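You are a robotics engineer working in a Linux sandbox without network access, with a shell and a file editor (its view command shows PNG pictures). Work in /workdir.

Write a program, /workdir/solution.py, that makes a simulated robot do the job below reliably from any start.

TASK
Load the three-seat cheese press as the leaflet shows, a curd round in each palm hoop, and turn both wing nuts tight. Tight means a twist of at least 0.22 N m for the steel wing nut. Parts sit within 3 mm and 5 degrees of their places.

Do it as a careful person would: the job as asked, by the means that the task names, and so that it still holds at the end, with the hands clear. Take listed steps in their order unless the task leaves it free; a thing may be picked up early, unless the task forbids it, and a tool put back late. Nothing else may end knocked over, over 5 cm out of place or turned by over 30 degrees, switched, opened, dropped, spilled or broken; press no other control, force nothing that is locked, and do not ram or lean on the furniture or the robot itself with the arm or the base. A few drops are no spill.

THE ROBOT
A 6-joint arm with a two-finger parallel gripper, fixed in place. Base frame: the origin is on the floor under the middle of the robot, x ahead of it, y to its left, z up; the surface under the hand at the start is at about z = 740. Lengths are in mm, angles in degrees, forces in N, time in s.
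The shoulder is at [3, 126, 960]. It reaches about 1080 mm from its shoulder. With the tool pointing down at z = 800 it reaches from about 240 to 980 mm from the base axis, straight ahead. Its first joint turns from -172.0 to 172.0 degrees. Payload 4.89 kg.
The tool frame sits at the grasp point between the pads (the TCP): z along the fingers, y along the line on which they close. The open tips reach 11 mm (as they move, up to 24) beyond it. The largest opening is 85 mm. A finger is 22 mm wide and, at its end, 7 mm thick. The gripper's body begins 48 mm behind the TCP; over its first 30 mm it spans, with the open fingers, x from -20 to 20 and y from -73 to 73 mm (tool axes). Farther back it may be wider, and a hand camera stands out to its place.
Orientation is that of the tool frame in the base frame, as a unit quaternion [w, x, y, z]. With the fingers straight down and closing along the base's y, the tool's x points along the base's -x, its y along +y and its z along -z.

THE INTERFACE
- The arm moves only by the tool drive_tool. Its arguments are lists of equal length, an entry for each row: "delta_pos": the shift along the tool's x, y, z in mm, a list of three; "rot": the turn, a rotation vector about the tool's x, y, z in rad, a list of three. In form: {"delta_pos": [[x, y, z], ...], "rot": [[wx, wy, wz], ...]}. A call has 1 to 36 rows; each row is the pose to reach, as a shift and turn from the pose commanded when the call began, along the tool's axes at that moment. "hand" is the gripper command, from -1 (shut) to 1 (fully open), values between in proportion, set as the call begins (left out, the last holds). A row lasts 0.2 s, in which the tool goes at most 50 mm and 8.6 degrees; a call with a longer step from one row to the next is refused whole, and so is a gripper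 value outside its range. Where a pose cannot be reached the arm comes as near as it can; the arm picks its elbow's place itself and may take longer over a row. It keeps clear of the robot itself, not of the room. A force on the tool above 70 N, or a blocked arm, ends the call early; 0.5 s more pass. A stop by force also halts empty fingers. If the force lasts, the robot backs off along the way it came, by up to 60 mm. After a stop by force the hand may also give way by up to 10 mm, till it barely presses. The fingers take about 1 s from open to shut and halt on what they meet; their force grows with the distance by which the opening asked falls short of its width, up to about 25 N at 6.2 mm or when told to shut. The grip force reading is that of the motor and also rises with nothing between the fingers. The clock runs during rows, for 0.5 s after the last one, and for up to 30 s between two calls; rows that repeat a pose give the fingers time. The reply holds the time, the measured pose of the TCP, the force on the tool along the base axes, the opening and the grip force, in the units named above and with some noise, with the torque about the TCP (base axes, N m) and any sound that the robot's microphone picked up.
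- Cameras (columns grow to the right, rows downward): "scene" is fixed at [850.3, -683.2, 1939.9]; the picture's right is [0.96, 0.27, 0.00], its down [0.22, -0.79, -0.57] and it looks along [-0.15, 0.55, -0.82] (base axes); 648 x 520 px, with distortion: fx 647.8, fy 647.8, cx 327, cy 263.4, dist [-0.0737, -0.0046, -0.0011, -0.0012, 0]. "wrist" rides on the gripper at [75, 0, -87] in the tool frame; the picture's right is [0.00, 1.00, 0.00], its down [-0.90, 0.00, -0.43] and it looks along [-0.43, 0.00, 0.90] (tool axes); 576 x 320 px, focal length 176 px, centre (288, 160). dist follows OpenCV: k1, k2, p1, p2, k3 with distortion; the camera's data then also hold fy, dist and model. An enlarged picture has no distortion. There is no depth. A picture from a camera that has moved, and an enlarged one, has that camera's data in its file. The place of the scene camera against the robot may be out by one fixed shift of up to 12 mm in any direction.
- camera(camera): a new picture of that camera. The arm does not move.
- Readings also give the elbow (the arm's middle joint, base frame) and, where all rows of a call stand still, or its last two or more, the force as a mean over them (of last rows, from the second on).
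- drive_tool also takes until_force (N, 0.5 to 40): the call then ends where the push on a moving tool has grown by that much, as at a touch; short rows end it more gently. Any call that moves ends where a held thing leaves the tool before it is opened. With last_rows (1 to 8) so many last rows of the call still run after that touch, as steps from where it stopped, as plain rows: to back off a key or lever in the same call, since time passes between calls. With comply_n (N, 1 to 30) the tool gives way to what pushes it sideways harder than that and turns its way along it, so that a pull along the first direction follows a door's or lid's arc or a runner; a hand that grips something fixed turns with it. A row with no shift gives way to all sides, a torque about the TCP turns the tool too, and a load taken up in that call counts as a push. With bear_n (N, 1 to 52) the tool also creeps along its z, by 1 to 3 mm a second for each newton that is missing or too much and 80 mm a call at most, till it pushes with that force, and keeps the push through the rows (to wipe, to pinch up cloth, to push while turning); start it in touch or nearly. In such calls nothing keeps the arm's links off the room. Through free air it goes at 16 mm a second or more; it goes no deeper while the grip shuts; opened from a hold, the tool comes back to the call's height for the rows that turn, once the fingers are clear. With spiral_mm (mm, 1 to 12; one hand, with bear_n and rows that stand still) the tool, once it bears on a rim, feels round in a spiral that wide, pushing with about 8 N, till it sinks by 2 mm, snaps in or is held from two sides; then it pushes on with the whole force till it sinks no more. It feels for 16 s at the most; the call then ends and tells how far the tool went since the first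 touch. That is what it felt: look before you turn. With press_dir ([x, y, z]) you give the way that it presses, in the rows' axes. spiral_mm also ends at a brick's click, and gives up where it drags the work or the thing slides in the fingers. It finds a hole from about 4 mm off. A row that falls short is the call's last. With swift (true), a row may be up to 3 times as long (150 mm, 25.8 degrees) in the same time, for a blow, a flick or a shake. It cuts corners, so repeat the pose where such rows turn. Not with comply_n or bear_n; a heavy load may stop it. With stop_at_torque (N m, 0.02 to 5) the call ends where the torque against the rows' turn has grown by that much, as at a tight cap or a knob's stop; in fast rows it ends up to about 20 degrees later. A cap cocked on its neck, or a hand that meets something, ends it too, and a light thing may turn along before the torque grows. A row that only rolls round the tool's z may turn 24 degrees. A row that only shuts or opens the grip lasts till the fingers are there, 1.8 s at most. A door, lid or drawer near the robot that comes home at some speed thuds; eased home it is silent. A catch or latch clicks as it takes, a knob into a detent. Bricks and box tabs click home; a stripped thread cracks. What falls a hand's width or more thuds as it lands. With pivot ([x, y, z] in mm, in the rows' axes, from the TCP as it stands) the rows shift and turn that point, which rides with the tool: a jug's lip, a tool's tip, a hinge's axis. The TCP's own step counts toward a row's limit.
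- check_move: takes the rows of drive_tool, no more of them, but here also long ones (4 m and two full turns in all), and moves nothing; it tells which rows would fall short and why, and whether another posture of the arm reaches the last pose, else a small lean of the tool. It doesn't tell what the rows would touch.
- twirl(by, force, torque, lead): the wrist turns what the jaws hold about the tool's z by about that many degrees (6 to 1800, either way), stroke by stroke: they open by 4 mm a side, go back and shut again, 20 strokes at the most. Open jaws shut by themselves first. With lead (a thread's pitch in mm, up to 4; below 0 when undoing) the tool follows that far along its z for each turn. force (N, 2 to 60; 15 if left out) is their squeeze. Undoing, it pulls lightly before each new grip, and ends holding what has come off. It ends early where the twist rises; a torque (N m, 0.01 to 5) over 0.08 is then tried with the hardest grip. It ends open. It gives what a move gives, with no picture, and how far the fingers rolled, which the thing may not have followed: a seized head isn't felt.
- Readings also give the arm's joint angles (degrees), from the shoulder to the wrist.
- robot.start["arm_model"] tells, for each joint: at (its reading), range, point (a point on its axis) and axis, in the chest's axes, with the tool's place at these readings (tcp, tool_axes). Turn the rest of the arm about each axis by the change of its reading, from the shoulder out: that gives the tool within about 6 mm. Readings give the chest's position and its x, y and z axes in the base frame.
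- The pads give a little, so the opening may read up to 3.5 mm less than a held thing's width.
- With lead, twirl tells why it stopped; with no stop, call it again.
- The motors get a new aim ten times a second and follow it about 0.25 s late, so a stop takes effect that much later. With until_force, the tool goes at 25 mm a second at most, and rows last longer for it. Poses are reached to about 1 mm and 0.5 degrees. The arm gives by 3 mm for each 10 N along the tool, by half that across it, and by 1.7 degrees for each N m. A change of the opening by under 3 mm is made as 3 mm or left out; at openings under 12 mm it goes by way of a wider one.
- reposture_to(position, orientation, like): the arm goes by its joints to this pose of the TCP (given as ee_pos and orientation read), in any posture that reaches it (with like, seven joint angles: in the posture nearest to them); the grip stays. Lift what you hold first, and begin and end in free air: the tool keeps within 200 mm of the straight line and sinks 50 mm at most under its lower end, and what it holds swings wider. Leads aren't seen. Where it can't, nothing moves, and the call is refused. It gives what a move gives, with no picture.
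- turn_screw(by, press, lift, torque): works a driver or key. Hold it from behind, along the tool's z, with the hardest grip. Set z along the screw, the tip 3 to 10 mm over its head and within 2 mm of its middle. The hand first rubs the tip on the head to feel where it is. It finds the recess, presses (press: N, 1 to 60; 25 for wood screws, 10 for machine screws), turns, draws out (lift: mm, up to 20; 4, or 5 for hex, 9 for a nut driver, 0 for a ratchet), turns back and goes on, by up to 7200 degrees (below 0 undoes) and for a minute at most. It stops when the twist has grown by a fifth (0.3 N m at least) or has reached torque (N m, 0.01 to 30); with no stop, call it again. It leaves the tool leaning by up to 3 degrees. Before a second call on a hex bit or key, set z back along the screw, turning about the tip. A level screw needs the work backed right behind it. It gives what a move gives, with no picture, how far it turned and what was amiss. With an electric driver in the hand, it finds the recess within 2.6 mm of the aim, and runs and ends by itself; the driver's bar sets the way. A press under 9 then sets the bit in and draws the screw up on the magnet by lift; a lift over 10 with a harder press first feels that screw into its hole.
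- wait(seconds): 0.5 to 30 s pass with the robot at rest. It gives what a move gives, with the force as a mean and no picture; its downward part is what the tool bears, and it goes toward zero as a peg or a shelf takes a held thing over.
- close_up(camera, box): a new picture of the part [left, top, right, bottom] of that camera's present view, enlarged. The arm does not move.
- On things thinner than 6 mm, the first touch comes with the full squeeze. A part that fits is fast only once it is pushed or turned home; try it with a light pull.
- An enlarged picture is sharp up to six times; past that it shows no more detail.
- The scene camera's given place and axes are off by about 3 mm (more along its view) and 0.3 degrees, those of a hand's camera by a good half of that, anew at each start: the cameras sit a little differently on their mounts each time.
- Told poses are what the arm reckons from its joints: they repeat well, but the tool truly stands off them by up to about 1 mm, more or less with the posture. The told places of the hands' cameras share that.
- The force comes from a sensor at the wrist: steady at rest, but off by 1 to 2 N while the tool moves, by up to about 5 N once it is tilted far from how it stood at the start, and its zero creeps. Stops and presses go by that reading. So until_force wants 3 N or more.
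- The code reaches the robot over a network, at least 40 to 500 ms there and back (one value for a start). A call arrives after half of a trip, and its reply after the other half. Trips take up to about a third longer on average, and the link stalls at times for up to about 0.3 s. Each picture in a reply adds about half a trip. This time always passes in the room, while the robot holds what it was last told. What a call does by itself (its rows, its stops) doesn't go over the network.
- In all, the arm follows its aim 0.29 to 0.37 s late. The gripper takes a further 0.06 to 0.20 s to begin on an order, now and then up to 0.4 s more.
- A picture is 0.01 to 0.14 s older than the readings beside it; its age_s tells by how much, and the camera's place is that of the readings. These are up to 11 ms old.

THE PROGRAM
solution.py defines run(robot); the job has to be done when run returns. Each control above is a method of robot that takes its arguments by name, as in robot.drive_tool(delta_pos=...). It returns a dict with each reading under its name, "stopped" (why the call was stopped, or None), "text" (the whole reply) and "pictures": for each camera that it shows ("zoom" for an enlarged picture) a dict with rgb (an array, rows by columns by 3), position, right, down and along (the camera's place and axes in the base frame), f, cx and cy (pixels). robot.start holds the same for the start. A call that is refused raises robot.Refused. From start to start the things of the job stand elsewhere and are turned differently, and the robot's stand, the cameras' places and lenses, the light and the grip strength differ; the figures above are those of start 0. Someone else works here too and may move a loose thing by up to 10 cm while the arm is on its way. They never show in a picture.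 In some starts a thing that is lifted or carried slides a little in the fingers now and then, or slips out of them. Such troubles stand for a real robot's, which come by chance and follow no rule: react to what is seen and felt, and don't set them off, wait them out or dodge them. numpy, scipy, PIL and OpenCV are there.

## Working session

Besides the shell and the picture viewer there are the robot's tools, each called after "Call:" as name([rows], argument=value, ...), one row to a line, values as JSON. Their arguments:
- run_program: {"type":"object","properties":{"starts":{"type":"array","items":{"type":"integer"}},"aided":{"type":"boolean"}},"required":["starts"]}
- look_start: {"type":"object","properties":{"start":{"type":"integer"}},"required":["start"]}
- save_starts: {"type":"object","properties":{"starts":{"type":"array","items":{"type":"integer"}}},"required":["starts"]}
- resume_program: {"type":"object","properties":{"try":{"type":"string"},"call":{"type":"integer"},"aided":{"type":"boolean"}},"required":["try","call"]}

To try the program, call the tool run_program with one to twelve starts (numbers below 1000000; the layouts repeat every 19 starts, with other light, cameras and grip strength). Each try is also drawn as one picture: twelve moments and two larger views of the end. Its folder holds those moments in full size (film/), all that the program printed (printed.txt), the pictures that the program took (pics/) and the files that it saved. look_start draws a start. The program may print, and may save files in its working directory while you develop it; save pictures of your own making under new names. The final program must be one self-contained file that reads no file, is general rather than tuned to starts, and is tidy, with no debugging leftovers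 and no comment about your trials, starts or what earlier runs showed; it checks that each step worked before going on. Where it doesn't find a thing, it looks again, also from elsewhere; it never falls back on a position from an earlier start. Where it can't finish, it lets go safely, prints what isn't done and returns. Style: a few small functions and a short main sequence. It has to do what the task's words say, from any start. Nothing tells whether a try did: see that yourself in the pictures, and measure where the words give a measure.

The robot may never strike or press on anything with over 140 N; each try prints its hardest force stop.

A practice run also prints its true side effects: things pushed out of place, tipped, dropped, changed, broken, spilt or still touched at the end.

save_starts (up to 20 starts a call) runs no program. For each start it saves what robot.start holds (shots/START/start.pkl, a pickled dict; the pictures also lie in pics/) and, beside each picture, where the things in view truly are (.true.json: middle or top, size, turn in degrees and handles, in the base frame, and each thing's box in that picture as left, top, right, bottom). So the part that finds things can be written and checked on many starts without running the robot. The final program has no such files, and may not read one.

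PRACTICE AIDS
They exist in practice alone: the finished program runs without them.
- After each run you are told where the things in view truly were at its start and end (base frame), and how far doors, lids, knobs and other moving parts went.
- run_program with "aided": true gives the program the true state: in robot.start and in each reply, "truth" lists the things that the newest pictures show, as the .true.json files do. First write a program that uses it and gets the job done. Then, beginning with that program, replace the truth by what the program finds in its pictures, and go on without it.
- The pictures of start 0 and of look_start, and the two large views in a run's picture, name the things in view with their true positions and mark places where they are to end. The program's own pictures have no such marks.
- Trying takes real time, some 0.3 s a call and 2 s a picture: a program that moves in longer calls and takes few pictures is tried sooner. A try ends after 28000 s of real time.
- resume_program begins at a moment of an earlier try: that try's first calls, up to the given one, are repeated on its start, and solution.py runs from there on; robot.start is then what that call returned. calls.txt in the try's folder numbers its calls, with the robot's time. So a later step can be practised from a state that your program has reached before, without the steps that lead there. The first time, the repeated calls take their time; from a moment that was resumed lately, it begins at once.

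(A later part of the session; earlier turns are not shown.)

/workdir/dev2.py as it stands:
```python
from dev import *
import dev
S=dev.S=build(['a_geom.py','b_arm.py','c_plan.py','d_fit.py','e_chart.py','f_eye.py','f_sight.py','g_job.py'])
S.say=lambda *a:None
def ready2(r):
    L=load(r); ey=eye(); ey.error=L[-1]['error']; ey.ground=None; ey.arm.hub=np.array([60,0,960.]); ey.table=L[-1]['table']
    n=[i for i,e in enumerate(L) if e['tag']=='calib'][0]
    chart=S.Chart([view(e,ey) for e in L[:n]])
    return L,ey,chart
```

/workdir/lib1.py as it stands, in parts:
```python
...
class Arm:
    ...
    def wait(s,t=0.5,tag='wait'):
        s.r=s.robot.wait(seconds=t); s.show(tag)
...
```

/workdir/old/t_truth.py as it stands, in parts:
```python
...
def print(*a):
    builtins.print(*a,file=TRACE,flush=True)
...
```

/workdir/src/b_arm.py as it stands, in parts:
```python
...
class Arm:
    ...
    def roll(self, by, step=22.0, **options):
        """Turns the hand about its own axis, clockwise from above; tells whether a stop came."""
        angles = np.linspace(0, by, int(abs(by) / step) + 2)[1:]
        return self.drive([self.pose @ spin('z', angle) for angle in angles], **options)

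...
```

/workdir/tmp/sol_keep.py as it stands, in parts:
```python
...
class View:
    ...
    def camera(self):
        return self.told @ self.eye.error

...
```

```bash
cd /workdir && cat src/d_fit.py src/e_chart.py
```

```text
# ---------------------------------------------------------------- fitting shapes to pictures

def hand_solids(opening):
    end, pad = tip(opening), opening / 2
    finger = [box((-12, 12), (pad - 0.5, pad + 9), (end - 38, end + 0.5)),
              np.vstack([box((-8, 8), (pad + 6, pad + 12), (end - 12,)), box((-20, 20), (pad + 4, pad + 28), (end - 40,)),
                         box((-20, 20), (15, 76), (-50, -78))])]
    return finger + [solid * (1, -1, 1) for solid in finger] + [box((-37, 37), (-30, 30), (-52, -78))]


class View:
    """A picture of the wrist camera, with the means to hold shapes against it."""

    def __init__(self, picture, eye):
        self.eye, self.opening = eye, eye.arm.opening
        self.told = camera_pose(picture)
        self.tool = self.told @ inverse(eye.mount)
        self.f, self.centre = picture['f'], np.array([picture['cx'], picture['cy']]) - 0.5
        light = np.log(picture['rgb'].astype(np.float32) + 10)
        self.image = np.dstack([light[..., 0] - light[..., 1], light[..., 2] - light[..., 1], light[..., 1]])
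        self.open = np.zeros(light.shape[:2], np.float32)
        self.open[2:-2, 2:-2] = 1
        for solid in hand_solids(self.opening):
            self.hide(moved(self.tool, solid))
        self.cache = {}

    @property
    def camera(self):
        return self.told @ self.eye.error

    def project(self, points):
        camera = self.camera
        local = (points - camera[:3, 3]) @ camera[:3, :3]
        return self.centre + self.f * local[..., :2] / np.maximum(local[..., 2:], 10)

    def scale(self, pose):
        """Pixels to a millimetre at a pose."""
        return self.f / max((inverse(self.told) @ pose)[2, 3], 10)

    def hide(self, solid):
        cv2.fillConvexPoly(self.open, cv2.convexHull(self.project(solid).astype(np.int32)), 0)

    @staticmethod
    def sample(image, pixels):
        pixels = np.atleast_3d(pixels.astype(np.float32).T).T if pixels.ndim < 3 else pixels.astype(np.float32)
        return cv2.remap(image, pixels, None, cv2.INTER_LINEAR)

    def edges(self, blur):
        """Colour gradients as strength and doubled direction."""
        blur = max(round(blur * 2) / 2, 0.8)
        if blur not in self.cache:
            smooth = cv2.GaussianBlur(self.image * np.float32([2, 2, 1]), (0, 0), blur)
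            dy, dx = (slope * blur for slope in np.gradient(smooth, axis=(0, 1)))
            self.cache[blur] = np.dstack([(dx * dx + dy * dy).sum(2), (dx * dx - dy * dy).sum(2), (2 * dx * dy).sum(2)])
        return self.cache[blur]

    def grain(self, blur):
        """Edge directions, about 1 long on any clear edge, and where the picture is open."""
        key = 'grain', max(round(blur * 2) / 2, 0.8)
        if key not in self.cache:
            edges = self.edges(blur)
            near = cv2.GaussianBlur(edges[..., 0], (0, 0), 1.5 * key[1])
            weight = self.open / (0.5 * edges[..., 0] + near * 0.8 + FAINT ** 2)
            self.cache[key] = np.dstack([edges[..., 1] * weight, edges[..., 2] * weight, self.open])
        return self.cache[key]

    def tint(self, name):
        """How well each pixel has the colour of a part."""
        if name not in self.cache:
            self.cache[name] = likeness(cv2.blur(self.image, (3, 3)) - self.eye.ground, name) * self.open
        return self.cache[name]

    def outline(self, name, pose, count, marks=True):
        """Points of a shape that should show as edges, in its own frame; their normals in the picture; how many are outer ones."""
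        loops = []
        for solid in SOLIDS[name]:
            pixels = self.project(moved(pose, solid)).astype(np.float32)
            loops.append(solid[cv2.convexHull(pixels, returnPoints=False)[:, 0]])
        solids = len(loops)
        sight = self.told[:3, 3] - pose[:3, 3]
        if marks and sight @ pose[:3, 2] > 0.5 * np.linalg.norm(sight):
            loops += MARKS.get(name, [])
        loops = [np.vstack([loop, loop[:1]]) for loop in loops]
        drawn = [self.project(moved(pose, loop)) for loop in loops]
        sides = [np.diff(line, axis=0) for line in drawn]
        runs = [np.r_[0, np.cumsum(np.hypot(*side.T) + 1e-9)] for side in sides]
        pitch = sum(run[-1] for run in runs) / count
        points, normals = [], []
        for k, (loop, side, run) in enumerate(zip(loops, sides, runs)):
            at = np.arange(pitch * (k * 0.618 % 1), run[-1] - 1e-6, pitch)
            i = np.searchsorted(run, at, 'right') - 1
            length = (run[i + 1] - run[i])[:, None]
            share = (at - run[i])[:, None] / length
            pixels, keep = drawn[k][i] + share * side[i], np.ones(len(at), bool)
            for other in range(solids) if k < solids else ():
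                if other != k:
                    offset = pixels[:, None] - drawn[other][:-1]
                    keep &= (sides[other][:, 0] * offset[..., 1] < sides[other][:, 1] * offset[..., 0]).any(1)
            points.append((loop[i] + share * (loop[i + 1] - loop[i]))[keep])
            normals.append((side[i][:, ::-1] * (1, -1) / length)[keep])
        return np.vstack(points), np.vstack(normals), sum(map(len, points[:solids]))

    def trace(self, name, pose, reach, marks=True):
        """Model points, their normals, and the pixels of the best edges within reach."""
        points, normals, _ = self.outline(name, pose, 320 if name in ('bed', 'beam') else 140, marks)
        pixels = self.project(moved(pose, points))
        shown = self.sample(self.open, pixels)[0] > 0.99
        points, normals, pixels = points[shown], normals[shown], pixels[shown]
        if len(points) < 8:
            return points[:0], normals[:0], pixels[:0]
        span = max(reach * self.scale(pose), 2.5)
        steps = np.linspace(-span, span, 2 * int(span * 2) + 1)
        edges = self.sample(self.edges(span / 8), pixels[:, None] + steps[:, None] * normals[:, None])
        across = edges[..., 1] * (normals[:, :1] ** 2 - normals[:, 1:] ** 2) + edges[..., 2] * 2 * normals.prod(1)[:, None]
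        strength = np.sqrt(np.maximum(across, 0))
        peak = (strength >= np.roll(strength, 1, 1)) & (strength >= np.roll(strength, -1, 1)) & (across > 0.6 * edges[..., 0])
        peak[:, [0, -1]] = False
        merit = peak * strength * np.exp(-(steps / span) ** 2)
        best = merit.argmax(1)
        rows = np.arange(len(best))
        around = strength[rows[:, None], np.clip(best[:, None] + (-1, 0, 1), 0, len(steps) - 1)]
        vertex = 0.5 * (around[:, 0] - around[:, 2]) / np.minimum(around @ (1, -2, 1), -1e-9)
        found = merit[rows, best] > FAINT / 2
        hits = pixels + (steps[best] + np.clip(vertex, -0.5, 0.5) * (steps[1] - steps[0]))[:, None] * normals
        return points[found], normals[found], hits[found]

    def misses(self, pose, traced):
        points, normals, hits = traced
        return ((self.project(moved(pose, points)) - hits) * normals).sum(1) / self.scale(pose)


FAINT = 0.015


def likeness(colours, name):
    tint = np.float32(KINDS[name].tint)
    depth = np.clip(colours[..., :2] @ tint / (tint @ tint), 0.95, 1.3)
    return np.exp(-np.square(colours[..., :2] - depth[..., None] * tint).sum(-1) / (0.06 + 0.16 * np.hypot(*tint)) ** 2)


def camera_pose(picture):
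    pose = shift(*picture['position'])
    pose[:3, :3] = Rotation.from_matrix(np.column_stack([picture[axis] for axis in ('right', 'down', 'along')])).as_matrix()
    return pose


def nudge(values):
    """The small pose made of three shifts and three turns."""
    pose = shift(*values[:3])
    pose[:3, :3] = Rotation.from_rotvec(values[3:], degrees=True).as_matrix()
    return pose


def match(views, name, poses, reach, step=2.0):
    """Slides each pose over the table, scoring its outline's edges and the colour within. Returns scores and poses."""
    grid = np.arange(-(reach // step), reach // step + 1) * step
    slides = box(grid, grid, (0,))
    results = []
    for pose in poses:
        edges = colour = shown = 0.0
        for view in views:
            points, normals, outer = view.outline(name, pose, 72, name != 'bed')
            pixels, scale = view.project(moved(pose, points) + slides[:, None]), view.scale(pose)
            grain = view.sample(view.grain(0.5 * step * scale), pixels)
            edges += (grain[..., 0] @ (normals[:, 0] ** 2 - normals[:, 1] ** 2) + grain[..., 1] @ (2 * normals.prod(1))) / len(points)
            colour += view.sample(view.tint(name), (pixels - 2.5 * scale * normals)[:, :outer:2]).mean(1)
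            shown += grain[..., 2].mean(1)
        shown = np.maximum(shown + 0.1, 0.7)
        scores = edges / shown * np.minimum(0.25 + 1.25 * colour / shown, 1)
        results.append((scores.max(), shift(*slides[scores.argmax()]) @ pose))
    return results


def solve(misses, play, start, scale):
    """Robust Gauss-Newton; play is how far each value is expected to stray from 0."""
    values, free = np.array(start, float), np.flatnonzero(play)
    for _ in range(3):
        miss = misses(values)
        slopes = np.column_stack([(misses(values + 0.01 * np.eye(len(play))[k]) - miss) / 0.01 for k in free])
        weight = 1 / (scale ** 2 + miss ** 2) / 4
        prior = 1 / np.square(play)[free]
        values[free] -= np.linalg.solve((slopes.T * weight) @ slopes + np.diag(prior),
                                        (slopes.T * weight) @ miss + prior * values[free])
    return values


def fit(views, name, pose, play, reaches=(3, 2, 1.2), axes=np.eye(4), marks=True):
    """Pulls a pose onto the edges. Play is along and about the axes."""
    frame = axes.copy()
    frame[:3, 3] = moved(pose, (0, 0, KINDS[name].height / 2))
    local, values = inverse(frame) @ pose, np.zeros(6)

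    def misses(trial):
        return np.concatenate([view.misses(frame @ nudge(trial) @ local, traced) for view, traced in zip(views, traces)])

    for reach in reaches:
        traces = [view.trace(name, frame @ nudge(values) @ local, reach, marks) for view in views]
        values = solve(misses, np.array(play, float), values, reach / 4)
    return frame @ nudge(values) @ local


def calibrate(eye, views, pose):
    """Finds how the wrist camera really sits, from pictures of the bed from all sides. Returns the bed's pose."""
    values = np.zeros(12)

    def misses(trial):
        eye.error = nudge(trial[6:])
        return np.concatenate([view.misses(pose @ nudge(trial[:6]), traced) for view, traced in zip(views, traces)])

    turned = [pose @ spin('z', turn) for turn in range(-3, 4)]
    poses = [max(match([view], 'bed', turned, 24, 3), key=lambda result: result[0])[1] for view in views]
    for reach in (12, 12, 9, 7, 5, 3, 2, 2, 1.5, 1.2):
        traces = [view.trace('bed', seen, reach, reach <= 2) for view, seen in zip(views, poses)]
        values = solve(misses, np.array([20, 20, 0, 0, 0, 5, 4, 4, 6, 0.5, 0.5, 0.5]), values, reach / 4)
        eye.error, poses = nudge(values[6:]), [pose @ nudge(values[:6])] * len(views)
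    return poses[0]

def odds(part, others):
    """A weight for a pose: less for an unusual tilt, and for one that floats or sinks into something."""
    tilt, points = tilt_of(part.pose), part.points
    gap = min((other.gap(points).min() for other in others if apart(other.pose, part.pose) < 350), default=99)
    borne = points[:, 2].min() < TABLE + 3 or gap < 3
    leaning = min(abs(tilt - rest) for rest in (0, 90, 103, 120, 180)) > 0.01
    weight = (0.85 if gap < 5 else 0.7) if leaning else 1.0 if round(tilt) in (0, part.kind.tilts[0]) else 0.9
    return weight * (1.0 if borne and gap > -5 else 0.6)


def ranked(name, results, others=None):
    """Scores and poses, best first; with the other parts given, weighted by their odds."""
    if others is not None:
        results = [(score * odds(Part(name, pose), others), pose) for score, pose in results]
    return sorted(results, key=lambda result: -result[0])


def recognise(views, name, poses, reach, others=()):
    """The best of the poses after sliding and fitting, as score and pose."""
    fitted = []
    for _, pose in ranked(name, match(views, name, poses, reach), others)[:4]:
        turn = 10 if KINDS[name].half[0] or 1 < tilt_of(pose) < 179 else 0
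        fitted.append(fit(views, name, pose, (5, 5, 0, 0, 0, turn)))
        if len(fitted) < 4 and name not in ('bed', 'board'):
            fitted.append(fit(views, name, pose, (5, 5, 5, 8, 8, turn), (4, 3, 2, 1.2)))
    return ranked(name, match(views, name, fitted, 0, 1.2), others)[0]


class Chart:
    """The table from above, pieced together from the nearest views."""
    CELL = 3.0

    def __init__(self, views):
        self.views, self.eye = views, views[0].eye
        spots = np.array([view.told[:2, 3] for view in views])
        self.low = spots.min(0) - 620
        self.cells = self.grid(*(np.arange(low, high, self.CELL) for low, high in zip(self.low, spots.max(0) + 620)))
        image = weights = 0.0
        for view, spot in zip(views, spots):
            pixels = view.project(self.cells)
            weight = (view.sample(view.open, pixels) > 0.99) * np.exp(-np.square((self.cells[..., :2] - spot) / 100).sum(2))
            image, weights = image + view.sample(view.image, pixels) * weight[..., None], weights + weight
        self.seen = weights > 0
        image = np.float32(image / np.maximum(weights, 1e-300)[..., None])
        if self.eye.ground is None:
            blue = (image[..., 1] - image[..., 0])[self.seen]
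            self.eye.ground = np.median(image[self.seen][blue > 0.5 * np.percentile(blue, 90)], 0)
        self.colours = cv2.GaussianBlur(image, (0, 0), 0.7) - self.eye.ground
        self.warm = self.colours[..., 0] - self.colours[..., 1]

    @staticmethod
    def grid(xs, ys):
        return np.stack(np.meshgrid(xs, ys, [TABLE + 12], indexing='ij'), -1)[:, :, 0]

    def cover(self, outlines, margin):
        """The cells within a margin of convex outlines."""
        mask = np.ones(self.seen.shape, np.uint8)
        mask[0, 0] = 0
        for outline in outlines:
            corners = np.int32((outline[:, :2] - self.low) / self.CELL + 0.5)
            cv2.fillConvexPoly(mask, cv2.convexHull(corners[:, ::-1].copy()), 0)
        return self.depth(mask) <= margin

    def mark_bounds(self, parts):
        """Notes each cell's distance from the end of the bare table, and from what stands on it or behind it."""
        rims = cv2.morphologyEx(self.colours[..., 2], cv2.MORPH_TOPHAT, disc(3))
        other = ((self.warm > 0.17) | (rims > 0.15) | ~self.seen) & ~self.cover([part.points for part in parts], 12)
        labels, _ = ndimage.label(other, np.ones((3, 3)))
        long = [k for k, (rows, columns) in enumerate(ndimage.find_objects(labels), 1)
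                if np.hypot(rows.stop - rows.start, columns.stop - columns.start) * self.CELL > 110]
        table, hub = self.eye.table[:, 0], self.eye.arm.hub[:2]
        other = np.isin(labels, long)
        behind = self.cover([hub + np.vstack([1.6 * (table - hub), 12 * (table - hub)])], 0)
        behind &= np.linalg.norm(self.cells[..., :2] - hub, axis=2) > 420
        tall, top = other & behind, self.cover([table], 0)
        self.bare, self.clear = self.depth(top & ~other), self.depth(~tall) - np.minimum(self.depth(tall), 30)
        self.leaflet = self.foot(tall & top & self.seen)

    def depth(self, mask):
        return cv2.distanceTransform(np.uint8(mask), cv2.DIST_L2, 5) * self.CELL

    def foot(self, mask):
        """The pose of the leaflet's foot, a straight edge of the largest thing in the mask; None if there is no such edge."""
        labels, count = ndimage.label(cv2.morphologyEx(np.uint8(mask), cv2.MORPH_OPEN, disc(8)))
        if not count:
            return None
        cells = self.cells[labels == np.bincount(labels[labels > 0]).argmax()]
        yaws = heading(cells.mean(0) - self.eye.arm.hub) + np.arange(-45, 46)
        depths = cells @ np.array([spin('z', yaw)[:3, 0] for yaw in yaws]).T
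        fronts = depths < depths.min(0) + 3 * self.CELL
        best = fronts.sum(0).argmax()
        edge = cells[fronts[:, best]]
        return shift(*edge.mean(0)[:2], TABLE) @ spin('z', yaws[best]) if 250 < len(edge) < 450 else None

    def read(self, layer, points):
        cells = np.int32(np.clip((points[..., :2] - self.low) / self.CELL, 0, np.array(layer.shape) - 1))
        return layer[cells[..., 0], cells[..., 1]]

    def gap(self, points):
        """Distance of points from the tall things, of which the leaflet leans away."""
        gap = self.read(self.clear, points)
        if self.leaflet is None:
            return gap
        x, y, z = np.moveaxis(moved(inverse(self.leaflet), points), -1, 0)
        return np.where((np.abs(y) < 290) & (x < 135), np.maximum(gap, 0.45 * z - 0.89 * x - 8), gap)

    def peaks(self, name, parts):
        """Likely places of a part beside the known ones, each with its yaw."""
        kind = KINDS[name]
        heat = likeness(self.colours, name)
        if name == 'nut':
            light = np.uint8(np.clip(self.colours[..., 2] * 60 + 128, 0, 255))
            heat = np.minimum(cv2.absdiff(light, cv2.medianBlur(light, 15)), 24) * np.clip(self.warm, 0.02, 0.2)
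        free = self.seen & ~self.cover([part.points for part in parts], 0 if kind.half[1] else 5)
        free &= self.cover([self.eye.table[:, 0]], 0)
        if not kind.half[1]:
            free &= cv2.dilate(cv2.erode(np.uint8((self.warm > 0.15) & free), disc(15)), disc(18)) == 0
        span = np.arange(-(size := (kind.half[0] + kind.round + 20) // self.CELL), size + 1) * self.CELL
        responses = []
        for yaw in range(0, 180, 4) if kind.half[1] else (0,):
            local = np.abs(moved(spin('z', -yaw), self.grid(span, span)))[..., :2]
            out = (local - kind.half).max(2) if kind.half[1] else np.linalg.norm(local, axis=2) - kind.round - kind.half[0] / 2
            inner, outer = out < 0, (out > 5) & (out < 15)
            responses.append(cv2.filter2D(np.float32(heat * free), -1, np.float32(inner / inner.sum() - 0.7 * outer / outer.sum())))
        best, yaws = np.max(responses, 0), 4 * np.argmax(responses, 0)
        tops = np.argwhere((best == ndimage.maximum_filter(best, 25 if kind.half[1] else 9)) & (best > 0.02) & free)
        tops = tops[np.argsort(-best[tuple(tops.T)])[:16 if name == 'nut' else kind.count + 5]]
        return [(self.cells[i, j], yaws[i, j]) for i, j in tops if self.facing(self.cells[i, j])]

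    def facing(self, spot):
        """The nearest views that show a spot."""
        views = [view for view in self.views if view.sample(view.open, view.project(spot[None])).min() > 0.9]
        return sorted(views, key=lambda view: np.linalg.norm(view.told[:3, 3] - spot))[:3]


def disc(radius):
    return cv2.getStructuringElement(cv2.MORPH_ELLIPSE, (2 * radius + 1, 2 * radius + 1))
```

```bash
cd /workdir && for r in 030_start27 030_start46 029_start8; do echo == $r; grep -n -B1 "met something" runs/$r/trace.txt | cut -c1-220; grep "grasp beam" runs/$r/trace.txt; done; cat t23.py
```

```text
== 030_start27
399-    t=520.3 p=[254.1, 604.9, 785.6] e=[0.0, 0.3, 17.2] F=[0.1, -0.4, -0.1] T=[0.05, 0.03, -0.04] w=41.1 gf=0.6 q6=52.3 {'until_force': 4.0} stopped in row 13: the force on the tool changed by as much as was ask 
400:  MISHAP the fingers met something beside a beam
--
411-    t=538.5 p=[254.9, 605.3, 783.0] e=[0.7, 0.9, 14.6] F=[-0.6, -0.2, -1.0] T=[0.12, -0.04, -0.07] w=40.0 gf=0.0 q6=-127.7 {'until_force': 4.0} stopped in row 14: the force on the tool changed by as much as was ask 
412:  MISHAP the fingers met something beside a beam
--
423-    t=551.5 p=[254.3, 604.9, 782.2] e=[0.0, 0.3, 13.8] F=[-0.5, -0.5, -1.2] T=[0.2, -0.04, -0.08] w=40.0 gf=0.0 q6=-127.8 {'until_force': 4.0} stopped in row 14: the force on the tool changed by as much as was ask 
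424:  MISHAP the fingers met something beside a beam
  grasp beam [253. 605. 768.] merit -10.8 room 0 slant 20 roll -52 opening 40
  grasp beam [254. 605. 768.] merit -8.8 room 0 slant 20 roll -52 opening 40
  grasp beam [254. 605. 768.] merit -10.1 room 0 slant 20 roll 128 opening 40
  grasp beam [254. 604. 768.] merit -9.8 room 0 slant 20 roll 128 opening 40
  grasp beam [254. 604. 768.] merit -12.7 room 0 slant 20 roll 128 opening 40
  grasp beam [254. 605. 768.] merit -12.2 room 0 slant 20 roll 128 opening 40
  grasp beam [254. 605. 768.] merit -12.2 room 0 slant 20 roll -52 opening 40
  grasp beam [254. 605. 768.] merit -12.0 room 0 slant 20 roll -52 opening 40
  grasp beam [251. 635. 768.] merit 9.4 room 16 slant 0 roll -62 opening 48
  grasp beam [252. 635. 768.] merit 9.5 room 16 slant 0 roll -62 opening 48
== 030_start46
380-    t=490.8 p=[254.8, 606.2, 781.9] e=[0.8, 0.9, 13.5] F=[0.7, 2.3, 0.0] T=[-0.12, 0.07, 0.05] w=41.2 gf=0.1 q6=52.1 {'until_force': 4.0} stopped in row 15: the force on the tool changed by as much as was ask 
381:  MISHAP the fingers met something beside a beam
  grasp beam [248. 605. 768.] merit -11.4 room -1 slant 10 roll -64 opening 40
  grasp beam [254. 605. 768.] merit -10.7 room -1 slant 20 roll -52 opening 40
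  grasp beam [254. 605. 768.] merit -12.1 room -1 slant 20 roll 128 opening 40
  grasp beam [248. 605. 768.] merit -12.8 room -1 slant 10 roll 116 opening 40
  grasp beam [250. 636. 768.] merit 9.0 room 17 slant 0 roll 118 opening 48
  grasp beam [250. 637. 768.] merit 9.0 room 18 slant 0 roll 118 opening 48
== 029_start8
306-    t=365.8 p=[253.5, 606.1, 781.9] e=[-0.0, 1.0, 13.5] F=[-0.5, 0.8, 0.0] T=[0.0, -0.1, 0.03] w=41.1 gf=0.1 q6=51.9 {'until_force': 4.0} stopped in row 14: the force on the tool changed by as much as was ask 
307:  MISHAP the fingers met something beside a beam
  grasp beam [253. 605. 768.] merit -11.5 room -1 slant 20 roll -52 opening 40
  grasp beam [254. 605. 768.] merit -9.1 room 0 slant 20 roll -52 opening 40
  grasp beam [254. 605. 768.] merit -10.5 room 0 slant 20 roll 128 opening 40
  grasp beam [253. 605. 768.] merit -11.1 room 0 slant 20 roll 128 opening 40
  grasp beam [249. 636. 768.] merit 8.9 room 17 slant 0 roll 118 opening 48
  grasp beam [249. 636. 768.] merit 9.0 room 17 slant 0 roll 118 opening 48
from dev2 import *
P=S.Part
bed=P('bed',S.shift(235,518,740))
parts=[bed]+[P(n,bed.pose@S.shift(s,0,h)) for s in S.SEATS for n,h in (('hoop',21),('follower',51))]
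beam=P('beam',S.shift(250,605,740))
for op in (40,):
  f,b=S.hand_points(op)
  for w in S.grasps(beam):
    F,B=S.moved(w.pose,f),S.moved(w.pose,b)
    print(np.round(w.pose[:3,3]),round(w.slant),np.round(w.pose[:3,0],1),'fingers',[round(p.gap(F).min(),1) for p in parts[:5]],'body',[round(p.gap(B).min()) for p in parts])
```

```bash
cd /workdir && for r in runs/030_*; do echo == $r; grep "seated face\|seated hoop\|seated follower" $r/trace.txt | sed -e 's/free.*ERR/ERR/; s/ttilt.*//; s/  */ /g' | awk '{printf "%s |", $0} END {print ""}' | sed -e 's/seated//g' | cut -c1-900; done
```

```text
== runs/030_start20
  hoop 0.62 [ 1.4 -1.1] -0.0 ERR [-0.1 -0.8 -0. ]  |  hoop 0.63 [-0.1 0.2] 0.0 ERR [ 0.4 0.2 -0. ]  |  hoop 0.62 [ 1.4 -1.3] 0.0 ERR [ 0.8 -0.6 -0. ]  |  hoop 0.68 [-0.4 0.4] -0.0 ERR [ 0.2 -0. -0. ]  |  hoop 0.62 [-0.1 0.5] 0.0 ERR [-0.1 -0.5 -0. ]  |  face 0.91 [-0.4 1.3] -0.0 ERR [-0.6 1. -0. ]  |  face 0.97 [-0.3 0.8] 0.0 ERR [-0.8 0.3 -0. ]  |  face 0.97 [0.5 0.9] -0.0 ERR [-0.8 0.8 -0. ]  |  face 1.0 [-0.2 -0.8] 0.0 ERR [-0.3 0.6 -0. ]  |  follower 0.75 [-0.8 0.6] 0.0 ERR [-0.6 0.4 -0. ]  |  follower 0.72 [-0.1 0.2] 0.0 ERR [-0.6 -0.1 -0. ]  |  follower 0.79 [1. 0.2] -0.0 ERR [-0.2 0.6 -0. ]  |
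== runs/030_start21
  hoop 0.61 [ 1.3 -1.1] 0.0 ERR [ 0.9 -2. 0. ]  |  hoop 0.65 [-0.4 0.2] -0.0 ERR [ 0.5 -0.9 0. ]  |  hoop 0.63 [ 0.3 -1.2] 0.0 ERR [ 0.5 -1.7 0. ]  |  hoop 0.62 [ 0.3 -1.3] -0.0 ERR [ 0.8 -1.8 0. ]  |  face 0.96 [0.3 2.4] -0.0 ERR [-0.1 -0.5 0. ]  |  face 0.93 [-0.5 1.1] 0.0 ERR [ 0.3 -0.8 0. ]  |  face 0.98 [-1.6 -1.8] 0.0 ERR [ 0.3 -0.8 0. ]  |  face 0.95 [-1. -0.7] -0.0 ERR [ 0.1 -1. 0. ]  |  face 0.92 [-0.2 2.1] -0.0 ERR [ 0.4 -0.4 0. ]  |  face 0.96 [-0.6 1.8] 0.0 ERR [0.2 0. 0. ]  |  face 0.99 [-0.3 1. ] -0.0 ERR [ 0.2 -0.4 0. ]  |  follower 0.71 [-1. 0.3] 0.0 ERR [-0.2 -0.7 0. ]  |  follower 0.72 [-0. -0.2] -0.0 ERR [ 0.3 -0.6 -0. ]  |  follower 0.71 [ 1.5 -1. ] 0.0 ERR [ 0. -0.5 -0. ]  |  follower 0.78 [ 0.1 -0.4] -0.0 ERR [ 0.9 -1.1 -0. ]  |
== runs/030_start22
  hoop 0.62 [-2.1 0.8] 0.0 ERR [-1.7 1.3 0. ]  |  hoop 0.69 [0.6 0.1] -0.0 ERR [-0.1 0.3 0. ]  |  hoop 0.68 [-0.2 0.1] -0.0 ERR [-0.4 0.3 0. ]  |
== runs/030_start23
  hoop 0.68 [-0. -0.] -0.0 ERR [-0.4 0.7 -0. ]  |  hoop 0.71 [ 0.7 -0.1] -0.0 ERR [-0.3 0.5 -0. ]  |  hoop 0.61 [ 1. -0.2] 0.0 ERR [ 0.7 0.2 -0. ]  |  face 0.99 [-0.3 -0.9] -0.0 ERR [ 0. 0.8 -0. ]  |  face 0.92 [-2.2 1.4] -0.0 ERR [-1. 1. -0.]  |  face 0.96 [-1.3 0.5] -0.0 ERR [-0.5 1.1 -0. ]  |  face 0.96 [-1.2 0.3] 0.0 ERR [-0.3 1.1 -0. ]  |  face 0.98 [1.2 0.1] 0.0 ERR [-0.3 0.9 -0. ]  |  follower 0.72 [0.3 0.8] 0.0 ERR [-0.3 0.5 -0. ]  |  follower 0.79 [0. 0.] -0.0 ERR [-0.9 0.9 -0. ]  |  follower 0.74 [0.1 0.3] 0.0 ERR [-0.2 0.9 -0. ]  |
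== runs/030_start25
  hoop 0.62 [-0.3 -0.3] 0.0 ERR [-1. -0. 0.]  |  hoop 0.68 [-0.4 -0.2] -0.0 ERR [-0.1 -0.3 0. ]  |  hoop 0.59 [-2.1 -0.1] 0.0 ERR [-1.1 -1.3 0. ]  |  hoop 0.65 [-1.1 -0. ] 0.0 ERR [-2.2 -1. 0. ]  |  face 1.02 [-1.4 -1.2] 0.0 ERR [ 0. -0.3 0. ]  |  face 1.01 [-0.5 -0.3] -0.0 ERR [-0.8 -0.1 0. ]  |  face 0.96 [ 1. -0.9] 0.0 ERR [-0.5 -0.3 0. ]  |  face 0.97 [ 1.1 -0.6] -0.0 ERR [-0.6 0.2 0. ]  |  face 0.9 [-1. -0.7] 0.0 ERR [-0.9 -0.4 0. ]  |  follower 0.73 [1.4 0.2] -0.0 ERR [-0.2 -0.9 0. ]  |  follower 0.76 [-0.4 -0.2] 0.0 ERR [-0.4 -0.9 0. ]  |  follower 0.71 [0.8 0.6] -0.0 ERR [ 0.2 -0.9 0. ]  |  follower 0.73 [0.2 0.9] 0.0 ERR [ 0.4 -0.2 0. ]  |
== runs/030_start27
  hoop 0.61 [ 1.3 -1.3] -0.0 ERR [ 1.6 -0.1 0. ]  |  hoop 0.63 [ 1.1 -0.3] -0.0 ERR [1.1 0.7 0. ]  |  hoop 0.61 [ 1.3 -0.1] -0.0 ERR [1.7 0.4 0. ]  |  hoop 0.62 [ 1. -0.2] 0.0 ERR [1.3 0.1 0. ]  |  hoop 0.66 [-0.3 0.1] 0.0 ERR [1.1 0.2 0. ]  |  face 1.01 [ 1.1 -2.2] 0.0 ERR [0.2 0. 0. ]  |  face 1.01 [ 0.3 -0.8] 0.0 ERR [-0.2 0.4 0. ]  |  face 1.02 [ 1.1 -1.1] -0.0 ERR [0.6 0.5 0. ]  |  face 1.01 [ 0.2 -0.9] -0.0 ERR [-0.4 -0.4 0. ]  |  face 0.96 [-1.7 1.7] -0.0 ERR [-0.2 -0.1 0. ]  |  face 0.99 [-0.8 0.2] 0.0 ERR [0.7 0.1 0. ]  |  follower 0.77 [0.3 0.2] 0.0 ERR [0.6 0.4 0. ]  |  follower 0.76 [-0.5 -0. ] -0.0 ERR [-0.2 -0.4 0. ]  |  follower 0.74 [-0.9 -0.5] -0.0 ERR [0.3 0.5 0. ]  |
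== runs/030_start38
  hoop 0.63 [-1. -1.] -0.0 ERR [-1.9 -1.9 0. ]  |  hoop 0.66 [-1. -1.1] 0.0 ERR [-1.9 -0.9 0. ]  |  hoop 0.7 [1.1 0.2] -0.0 ERR [ 0.5 -0.8 0. ]  |  hoop 0.64 [-0.9 -1.1] 0.0 ERR [-1.3 -1.8 0. ]  |  hoop 0.67 [-1.2 -1.2] 0.0 ERR [-2.6 -1. 0. ]  |  hoop 0.64 [ 1. -1.2] 0.0 ERR [ 0.7 -0.8 0. ]  |  hoop 0.62 [-2.2 -1.1] -0.0 ERR [-1.5 -0.9 0. ]  |  hoop 0.62 [-1.3 -0. ] 0.0 ERR [-1.4 -0.8 0. ]  |  hoop 0.65 [ 0. -0.2] 0.0 ERR [ 0.4 -0.9 0. ]  |  face 0.97 [-0.3 2.3] 0.0 ERR [-0. -0.8 0. ]  |  face 1.0 [0.5 0.4] 0.0 ERR [-0.3 -0.6 0. ]  |  face 0.93 [-2.1 0.9] -0.0 ERR [-0.3 -0.9 0. ]  |  face 0.96 [-0.9 0.4] 0.0 ERR [ 0.3 -0.3 0. ]  |  face 1.0 [0.9 1.1] -0.0 ERR [ 0.2 -0.3 0. ]  |  face 0.97 [-0.1 0.3] -0.0 ERR [-0.5 -0.2 0. ]  |  follower 0.74 [0.6 0.2] 0.0 ERR [-0. -0.8 0. ]  |  follower 0.71 [ 0.5 -0.2] -0.0 ERR [ 0.1 -0. 0. ]  |  follower 0.77 [-1. -1.1] 0.0 ERR [-0.5 -0.5 -0. ]  |  fol
== runs/030_start45
  hoop 0.67 [-0.3 0.4] 0.0 ERR [ 0.2 -0.2 0. ]  |  hoop 0.64 [ 0.1 -1.2] 0.0 ERR [-0.1 -0.4 0. ]  |  hoop 0.65 [0.1 0.1] -0.0 ERR [ 0.3 -0.1 0. ]  |  face 0.96 [-0.7 -0.8] 0.0 ERR [-0.1 -0. 0. ]  |  face 0.93 [0.8 1. ] 0.0 ERR [-0.3 -0.2 0. ]  |  face 0.92 [-0.4 2.7] -0.0 ERR [-0.1 0.7 0. ]  |  face 0.96 [-0.7 1.1] 0.0 ERR [-0.4 0.5 0. ]  |  face 0.98 [-0.5 1.2] -0.0 ERR [-0.2 -0.1 0. ]  |  face 0.99 [-0.3 1. ] -0.0 ERR [ 0.2 -0.1 0. ]  |  follower 0.75 [-0.6 0.1] -0.0 ERR [-0.2 -0.3 0. ]  |  follower 0.76 [ 0.4 -1.3] 0.0 ERR [ 0.2 -0.2 0. ]  |  follower 0.74 [-0.8 0.7] 0.0 ERR [ 0. -0.4 0. ]  |  follower 0.75 [-0.1 0.3] -0.0 ERR [ 0.3 -0. 0. ]  |
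== runs/030_start46
  hoop 0.58 [-1. -1.3] 0.0 ERR [-2.3 -0.7 0. ]  |  hoop 0.6 [ 0.1 -1.1] -0.0 ERR [-1.4 -1.4 0. ]  |  hoop 0.67 [-0.1 0. ] -0.0 ERR [-0.4 -0. 0. ]  |  hoop 0.59 [-1.2 1.1] 0.0 ERR [-2.2 1.5 0. ]  |  hoop 0.62 [-1.2 -1. ] -0.0 ERR [-1.3 -0.5 0. ]  |  hoop 0.69 [0.7 0.2] 0.0 ERR [-0.2 0.7 0. ]  |  face 0.94 [-0.5 1.1] -0.0 ERR [-0.7 0.6 0. ]  |  face 0.97 [-0.7 -0.3] 0.0 ERR [-0.9 1. 0. ]  |  face 1.0 [ 1.4 -1.1] 0.0 ERR [-0.5 0.3 0. ]  |  face 1.0 [ 0.6 -0.3] -0.0 ERR [-0.8 0.1 0. ]  |  follower 0.81 [-0.7 0.1] -0.0 ERR [-0.8 0.8 0. ]  |  follower 0.76 [0.2 0.2] 0.0 ERR [0.1 0. 0. ]  |  follower 0.77 [ 1.2 -0.4] -0.0 ERR [-0.5 0.1 0. ]  |
== runs/030_start62
  hoop 0.61 [ 1.1 -0.2] 0.0 ERR [ 1.4 0.5 -0. ]  |  hoop 0.67 [-0.5 -0.1] 0.0 ERR [ 1.1 0.4 -0. ]  |  hoop 0.65 [-1.3 -1.2] 0.0 ERR [-1.1 -1. -0. ]  |  hoop 0.64 [-1.2 0. ] -0.0 ERR [-1.1 0.3 -0. ]  |  face 0.14 [-1.3 2.6] 0.0 ERR [ 9.2 -95.5 11. ]  |  face 0.88 [-1.2 -0.7] -0.0 ERR [ 0.3 0.1 -0. ]  |  face 0.93 [-0.9 -0.4] -0.0 ERR [ 0.5 -0.6 -0. ]  |  face 0.96 [ 0.9 -1.1] 0.0 ERR [ 0.7 0.4 -0. ]  |  face 0.98 [ 1. -0.6] -0.0 ERR [ 0.7 -0.2 -0. ]  |  face 0.96 [-0.7 -2. ] 0.0 ERR [ 0.6 0.2 -0. ]  |  face 0.94 [-0.1 -0.3] -0.0 ERR [ 0.9 -0. -0. ]  |  follower 0.72 [ 1.2 -0.7] 0.0 ERR [ 0.6 0.1 -0. ]  |  follower 0.72 [0.4 0.3] 0.0 ERR [ 1.1 -0.8 -0. ]  |  follower 0.75 [0.2 0.2] 0.0 ERR [ 1.1 -0.5 -0. ]  |  follower 0.75 [0.2 0.4] -0.0 ERR [ 0.7 -0.5 -0. ]  |
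```

```bash
cd /workdir && for r in 030_start27 030_start46 029_start8; do echo == $r; grep "look beam" runs/$r/trace.txt; done; sed -n 393,400p runs/030_start27/trace.txt | cut -c1-200; sed -n 425,440p runs/030_start27/trace.txt | cut -c1-200; python t23.py; grep -n "520\.\|538\.\|551\." runs/030_start27/calls.txt | cut -c1-200
```

```text
== 030_start27
  look beam 0.75 [250.4 604.6 740. ] tilt 0 moved 1.0 ERR [ 0.4 -0.4  0. ] ttilt 0 dyaw 0
  look beam 0.77 [250.5 604.4 740. ] tilt 0 moved 0.2 ERR [ 0.5 -0.6  0. ] ttilt 0 dyaw 0
  look beam 0.76 [250.6 604.6 740. ] tilt 0 moved 0.2 ERR [ 0.6 -0.4 -0. ] ttilt 0 dyaw 0
  look beam 0.77 [250.4 604.6 740. ] tilt 0 moved 0.2 ERR [ 0.4 -0.4 -0. ] ttilt 0 dyaw 0
  look beam 0.76 [251.7 634.5 740. ] tilt 0 moved 0.8 ERR [0.7 0.5 0. ] ttilt 0 dyaw 0
== 030_start46
  look beam 0.78 [250.4 605.3 740. ] tilt 0 moved 0.7 ERR [0.4 0.3 0. ] ttilt 0 dyaw 0
  look beam 0.77 [249.8 605.1 740. ] tilt 0 moved 0.6 ERR [-0.2  0.1  0. ] ttilt 0 dyaw 0
  look beam 0.78 [249.8 636.6 740. ] tilt 0 moved 0.3 ERR [-0.2  0.6  0. ] ttilt 0 dyaw 0
== 029_start8
  look beam 0.77 [249.9 605.1 740. ] tilt 0 moved 0.9 ERR [-0.1  0.1 -0. ] ttilt 0 dyaw 0
  look beam 0.77 [249.4 605.1 740. ] tilt 0 moved 0.5 ERR [-0.6  0.1 -0. ] ttilt 0 dyaw 0
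  look beam 0.77 [249.1 636.3 740. ] tilt 0 moved 0.3 ERR [-0.9  0.3  0. ] ttilt 0 dyaw 0
    t=513.8 p=[250.1, 606.1, 945.1] e=[0.6, 1.2, 0.1] F=[-0.1, -0.3, -0.2] T=[0.03, -0.02, -0.01] w=41.1 gf=0.0 q6=60.5 {'hand': -0.05882352941176472}  
    pic 72 far beam
  look beam 0.75 [250.4 604.6 740. ] tilt 0 moved 1.0 ERR [ 0.4 -0.4  0. ] ttilt 0 dyaw 0
  grasp beam [254. 605. 768.] merit -8.8 room 0 slant 20 roll -52 opening 40
  travel cost 0 height 205
    t=517.1 p=[254.5, 604.6, 813.0] e=[0.4, -0.0, -0.4] F=[-0.4, -0.4, -0.2] T=[0.1, -0.04, -0.03] w=41.1 gf=0.0 q6=52.2 {'hand': -0.05882352941176472}  
    t=520.3 p=[254.1, 604.9, 785.6] e=[0.0, 0.3, 17.2] F=[0.1, -0.4, -0.1] T=[0.05, 0.03, -0.04] w=41.1 gf=0.6 q6=52.3 {'until_force': 4.0} stopped in row 13: the force on the tool changed by as much 
  MISHAP the fingers met something beside a beam
    t=553.2 p=[253.9, 605.9, 782.7] e=[0.0, 0.0, 0.0] F=[-1.5, 1.8, -0.3] T=[0.15, -0.06, -0.09] w=56.2 gf=0.1 q6=-127.8 56.0  
    t=555.0 p=[254.7, 604.4, 944.4] e=[0.8, -1.5, -0.6] F=[0.2, -1.1, -1.2] T=[0.17, 0.1, -0.08] w=55.9 gf=0.1 q6=-127.8   
  grasp beam [254. 605. 768.] merit -12.2 room 0 slant 20 roll -52 opening 40
  travel cost 0 height 205
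    t=563.6 p=[250.6, 604.8, 945.4] e=[-0.0, 0.2, 0.4] F=[-0.3, 0.1, 0.1] T=[0.02, -0.05, 0.0] w=40.0 gf=0.0 q6=60.1 {'hand': -0.05882352941176472}  
    pic 75 far beam
  look beam 0.77 [250.4 604.6 740. ] tilt 0 moved 0.2 ERR [ 0.4 -0.4 -0. ] ttilt 0 dyaw 0
  grasp beam [254. 605. 768.] merit -12.0 room 0 slant 20 roll -52 opening 40
  travel cost 0 height 205
    t=567.1 p=[253.4, 604.5, 813.5] e=[-0.6, -0.1, 0.1] F=[-0.1, -0.8, 0.3] T=[0.13, -0.03, -0.06] w=40.0 gf=0.1 q6=52.2 {'hand': -0.05882352941176472}  
    t=571.8 p=[254.6, 604.9, 768.5] e=[0.6, 0.3, 0.1] F=[0.1, -0.6, -0.1] T=[0.14, 0.05, -0.07] w=40.0 gf=0.0 q6=52.1 {'until_force': 4.0}  
    t=573.5 p=[254.6, 604.8, 768.6] e=[0.0, 0.0, 0.0] F=[0.0, -1.7, 0.1] T=[0.19, -0.19, -0.16] w=31.8 gf=34.5 q6=52.1   
  aside [250. 635. 740.] tilt 0 merit 135
  travel cost 8 height 87
    t=576.1 p=[253.9, 634.6, 788.0] e=[-0.7, -0.2, -0.6] F=[-0.8, -1.4, -1.4] T=[0.22, -0.1, -0.09] w=31.8 gf=34.5 q6=53.3   
    t=579.0 p=[255.2, 634.7, 768.6] e=[0.6, -0.1, 4.0] F=[-0.6, -0.6, -0.6] T=[0.12, -0.06, -0.03] w=31.8 gf=34.6 q6=53.6 {'until_force': 4.0} stopped in row 11: the force on the tool changed by as mu
[250. 605. 768.] 0 [-1.  0. -0.] fingers [np.float64(3.0), np.float64(65.8), np.float64(69.8), np.float64(15.7), np.float64(19.7)] body [48, 43, 42, 11, -6, 19, 21]
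[248. 605. 768.] 10 [-1.   0.  -0.2] fingers [np.float64(3.0), np.float64(62.3), np.float64(66.3), np.float64(15.5), np.float64(19.5)] body [44, 38, 32, 7, -1, 29, 33]
[252. 605. 768.] 10 [-1.   0.   0.2] fingers [np.float64(3.0), np.float64(69.6), np.float64(73.6), np.float64(16.3), np.float64(20.3)] body [44, 55, 43, 14, -6, 10, 14]
[246. 605. 768.] 20 [-0.9  0.  -0.3] fingers [np.float64(3.0), np.float64(59.1), np.float64(63.1), np.float64(15.7), np.float64(19.7)] body [39, 30, 19, 2, -2, 39, 43]
[254. 605. 768.] 20 [-0.9  0.   0.3] fingers [np.float64(3.0), np.float64(70.8), np.float64(74.8), np.float64(17.4), np.float64(21.4)] body [39, 68, 52, 16, 0, 3, 7]
[244. 605. 769.] 32 [-0.8  0.  -0.5] fingers [np.float64(3.0), np.float64(55.6), np.float64(59.6), np.float64(15.5), np.float64(19.5)] body [19, 19, 6, 9, -6, 52, 56]
[256. 605. 769.] 32 [-0.8  0.   0.5] fingers [np.float64(3.0), np.float64(70.1), np.float64(74.1), np.float64(19.4), np.float64(23.4)] body [31, 76, 66, 15, 10, -4, -4]
[241. 605. 769.] 45 [-0.7  0.  -0.7] fingers [np.float64(2.8), np.float64(52.2), np.float64(56.2), np.float64(15.7), np.float64(19.7)] body [12, 3, -3, 12, -2, 66, 70]
[259. 605. 769.] 45 [-0.7  0.   0.7] fingers [np.float64(2.8), np.float64(70.6), np.float64(74.6), np.float64(22.6), np.float64(26.6)] body [12, 91, 90, 18, 22, -9, -5]
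[250. 605. 768.] 0 [ 1. -0. -0.] fingers [np.float64(3.0), np.float64(65.8), np.float64(69.8), np.float64(15.7), np.float64(19.7)] body [48, 43, 47, 11, -6, 19, 21]
[252. 605. 768.] 10 [ 1.  -0.  -0.2] fingers [np.float64(3.0), np.float64(69.6), np.float64(73.6), np.float64(16.3), np.float64(20.3)] body [44, 56, 55, 14, -6, 10, 14]
[248. 605. 768.] 10 [ 1.  -0.   0.2] fingers [np.float64(3.0), np.float64(62.3), np.float64(66.3), np.float64(15.5), np.float64(19.5)] body [44, 38, 32, 7, -1, 29, 33]
[254. 605. 768.] 20 [ 0.9 -0.  -0.3] fingers [np.float64(3.0), np.float64(70.8), np.float64(74.8), np.float64(17.4), np.float64(21.4)] body [39, 64, 67, 16, 0, 3, 7]
[246. 605. 768.] 20 [ 0.9 -0.   0.3] fingers [np.float64(3.0), np.float64(59.1), np.float64(63.1), np.float64(15.7), np.float64(19.7)] body [39, 30, 19, 2, -2, 39, 43]
[256. 605. 769.] 32 [ 0.8 -0.  -0.5] fingers [np.float64(3.0), np.float64(70.1), np.float64(74.1), np.float64(19.4), np.float64(23.4)] body [19, 81, 85, 15, 10, -4, -4]
[244. 605. 769.] 32 [ 0.8 -0.   0.5] fingers [np.float64(3.0), np.float64(55.6), np.float64(59.6), np.float64(15.5), np.float64(19.5)] body [31, 19, 6, 9, -6, 52, 56]
[259. 605. 769.] 45 [ 0.7 -0.  -0.7] fingers [np.float64(2.8), np.float64(70.6), np.float64(74.6), np.float64(22.6), np.float64(26.6)] body [12, 96, 100, 18, 22, -9, -5]
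[241. 605. 769.] 45 [ 0.7 -0.   0.7] fingers [np.float64(2.8), np.float64(52.2), np.float64(56.2), np.float64(15.7), np.float64(19.7)] body [12, 3, -3, 12, -2, 66, 68]
232:232 520.3 s drive_tool
238:238 538.5 s drive_tool
244:244 551.5 s drive_tool
```

```bash
cd /workdir && cat > solution.py <<'EOF'
import numpy as np
from scipy.spatial.transform import Rotation
from PIL import Image
def run(robot):
    np.set_printoptions(suppress=True, precision=2)
    r=robot.start
    def R(r): return Rotation.from_quat(np.roll(r['orientation'],-1)).as_matrix()
    def mv(r,d,n=3): 
        return robot.drive_tool(delta_pos=[(R(r).T@np.array(d,float)).tolist()]*n,rot=[[0,0,0]]*n)
    print(r['ee_pos'],R(r))
    r=mv(r,(0,0,4)); z=robot.wait(seconds=2); print('zero',z['ee_pos'],z['wrist_force'],z['wrist_torque'])
    for k in range(8):
        r=mv(r,(0,0,-1.2)); w=robot.wait(seconds=1)
        F=np.subtract(w['wrist_force'],z['wrist_force']); T=np.subtract(w['wrist_torque'],z['wrist_torque'])
        print(w['ee_pos'],F,T,'nearest point',np.cross(F,T)/max(F@F,1e-6)*1000, w['grip_width'], w['grip_force'])
        if np.linalg.norm(F)>7: break
    p=robot.camera(camera='scene')['pictures']['scene']
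    l=np.array([p['right'],p['down'],p['along']])@(np.array(r['ee_pos'])-p['position'])
    u,v=p['cx']+p['f']*l[0]/l[2],p['cy']+p['f']*l[1]/l[2]
    robot.close_up(camera='scene',box=[int(u-55),int(v-55),int(u+55),int(v+35)])
    robot.camera(camera='wrist')
EOF
```

```text
(no output)
```

Call:
resume_program(try="030_start27", call=238, aided=true)

```text
start 27: the program ran to its end; ended at 569 s after 21 calls; force stops 0; side effects: pw press is still touched; picture: runs/031_start27/film.png
truly, at the start (base frame, mm): three-seat press bed middle [235.0, 517.0, 805.0], turned 0.0 degrees; plaited palm hoop middle [556.0, 458.0, 762.0], turned 5.0 degrees; fresh curd round middle [20.0, 572.0, 755.0], turned 79.0 degrees; beech follower middle [540.0, 581.0, 758.0], turned -93.0 degrees; plaited palm hoop middle [333.0, 681.0, 762.0], turned -96.0 degrees; fresh curd round middle [12.0, 267.0, 755.0], turned 66.0 degrees; beech follower middle [768.0, 600.0, 758.0], turned -99.0 degrees; plaited palm hoop middle [663.0, 616.0, 762.0], turned 82.0 degrees; fresh curd round middle [46.0, 788.0, 755.0], turned -17.0 degrees; beech follower middle [739.0, 493.0, 758.0], turned -19.0 degrees; dark press beam middle [250.0, 605.0, 750.0], turned 0.0 degrees; brass collar middle [98.0, 324.0, 746.0], turned 127.0 degrees; brass collar middle [344.0, 414.0, 746.0], turned -33.0 degrees; steel wing nut middle [-212.0, 364.0, 747.0], turned 173.0 degrees; steel wing nut middle [12.0, 391.0, 747.0], turned -175.0 degrees; white draining board middle [-50.0, 485.0, 745.0], turned 0.0 degrees
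truly, at the end (base frame, mm): three-seat press bed middle [235.0, 517.0, 805.0], turned 0.0 degrees; plaited palm hoop middle [235.0, 517.0, 783.0], turned -27.0 degrees; beech follower middle [155.0, 518.0, 809.0], turned -123.0 degrees; plaited palm hoop middle [155.0, 518.0, 783.0], turned -155.0 degrees; beech follower middle [314.0, 516.0, 809.0], turned -131.0 degrees; plaited palm hoop middle [315.0, 517.0, 783.0], turned 37.0 degrees; beech follower middle [235.0, 517.0, 809.0], turned -49.0 degrees; dark press beam middle [250.0, 605.0, 750.0], turned 0.0 degrees; brass collar middle [98.0, 324.0, 746.0], turned 127.0 degrees; brass collar middle [344.0, 414.0, 746.0], turned -33.0 degrees; steel wing nut middle [-212.0, 364.0, 747.0], turned 173.0 degrees; steel wing nut middle [12.0, 391.0, 747.0], turned -175.0 degrees; press leaflet middle [313.0, 846.0, 873.0], turned -6.0 degrees; white draining board middle [-50.0, 485.0, 745.0], turned 0.0 degrees
[254.6, 605.5, 783.0] [[ 0.94 -0.   -0.34]
 [-0.   -1.    0.  ]
 [-0.34 -0.   -0.94]]
zero [254.6, 604.7, 786.8] [-0.9, 0.2, -0.9] [-0.01, -0.09, -0.01]
[254.7, 604.7, 785.9] [ 0.3 -0.2 -0.1] [ 0.05  0.06 -0.02] nearest point [ 71.43   7.14 200.  ] 40.3 0.0
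[254.6, 604.7, 784.9] [0.5 0.  0.5] [ 0.05  0.09 -0.01] nearest point [-90.  60.  90.] 40.3 0.0
[254.9, 604.9, 784.4] [0.8 0.9 1.9] [ 0.03  0.1  -0.03] nearest point [-42.89  16.01  10.47] 40.3 0.1
[254.8, 605.4, 783.2] [0.5 0.9 3. ] [ 0.1   0.05 -0.07] nearest point [-21.17  33.3   -6.46] 40.0 0.0
[254.9, 604.6, 782.5] [0.7 1.6 4.2] [ 0.06  0.08 -0.05] nearest point [-20.11  13.87  -1.93] 40.3 0.1
[255.0, 605.1, 781.2] [1.1 2.  1.5] [ 0.08  0.15 -0.05] nearest point [-43.57  23.46   0.67] 40.0 0.1
[254.2, 604.9, 779.6] [1.3 1.8 2.1] [ 0.11  0.07 -0.04] nearest point [-23.45  30.3  -11.46] 40.0 0.1
[254.9, 605.3, 778.3] [0.5 1.6 2.2] [ 0.13  0.05 -0.07] nearest point [-29.02  41.96 -23.92] 40.0 0.1
```

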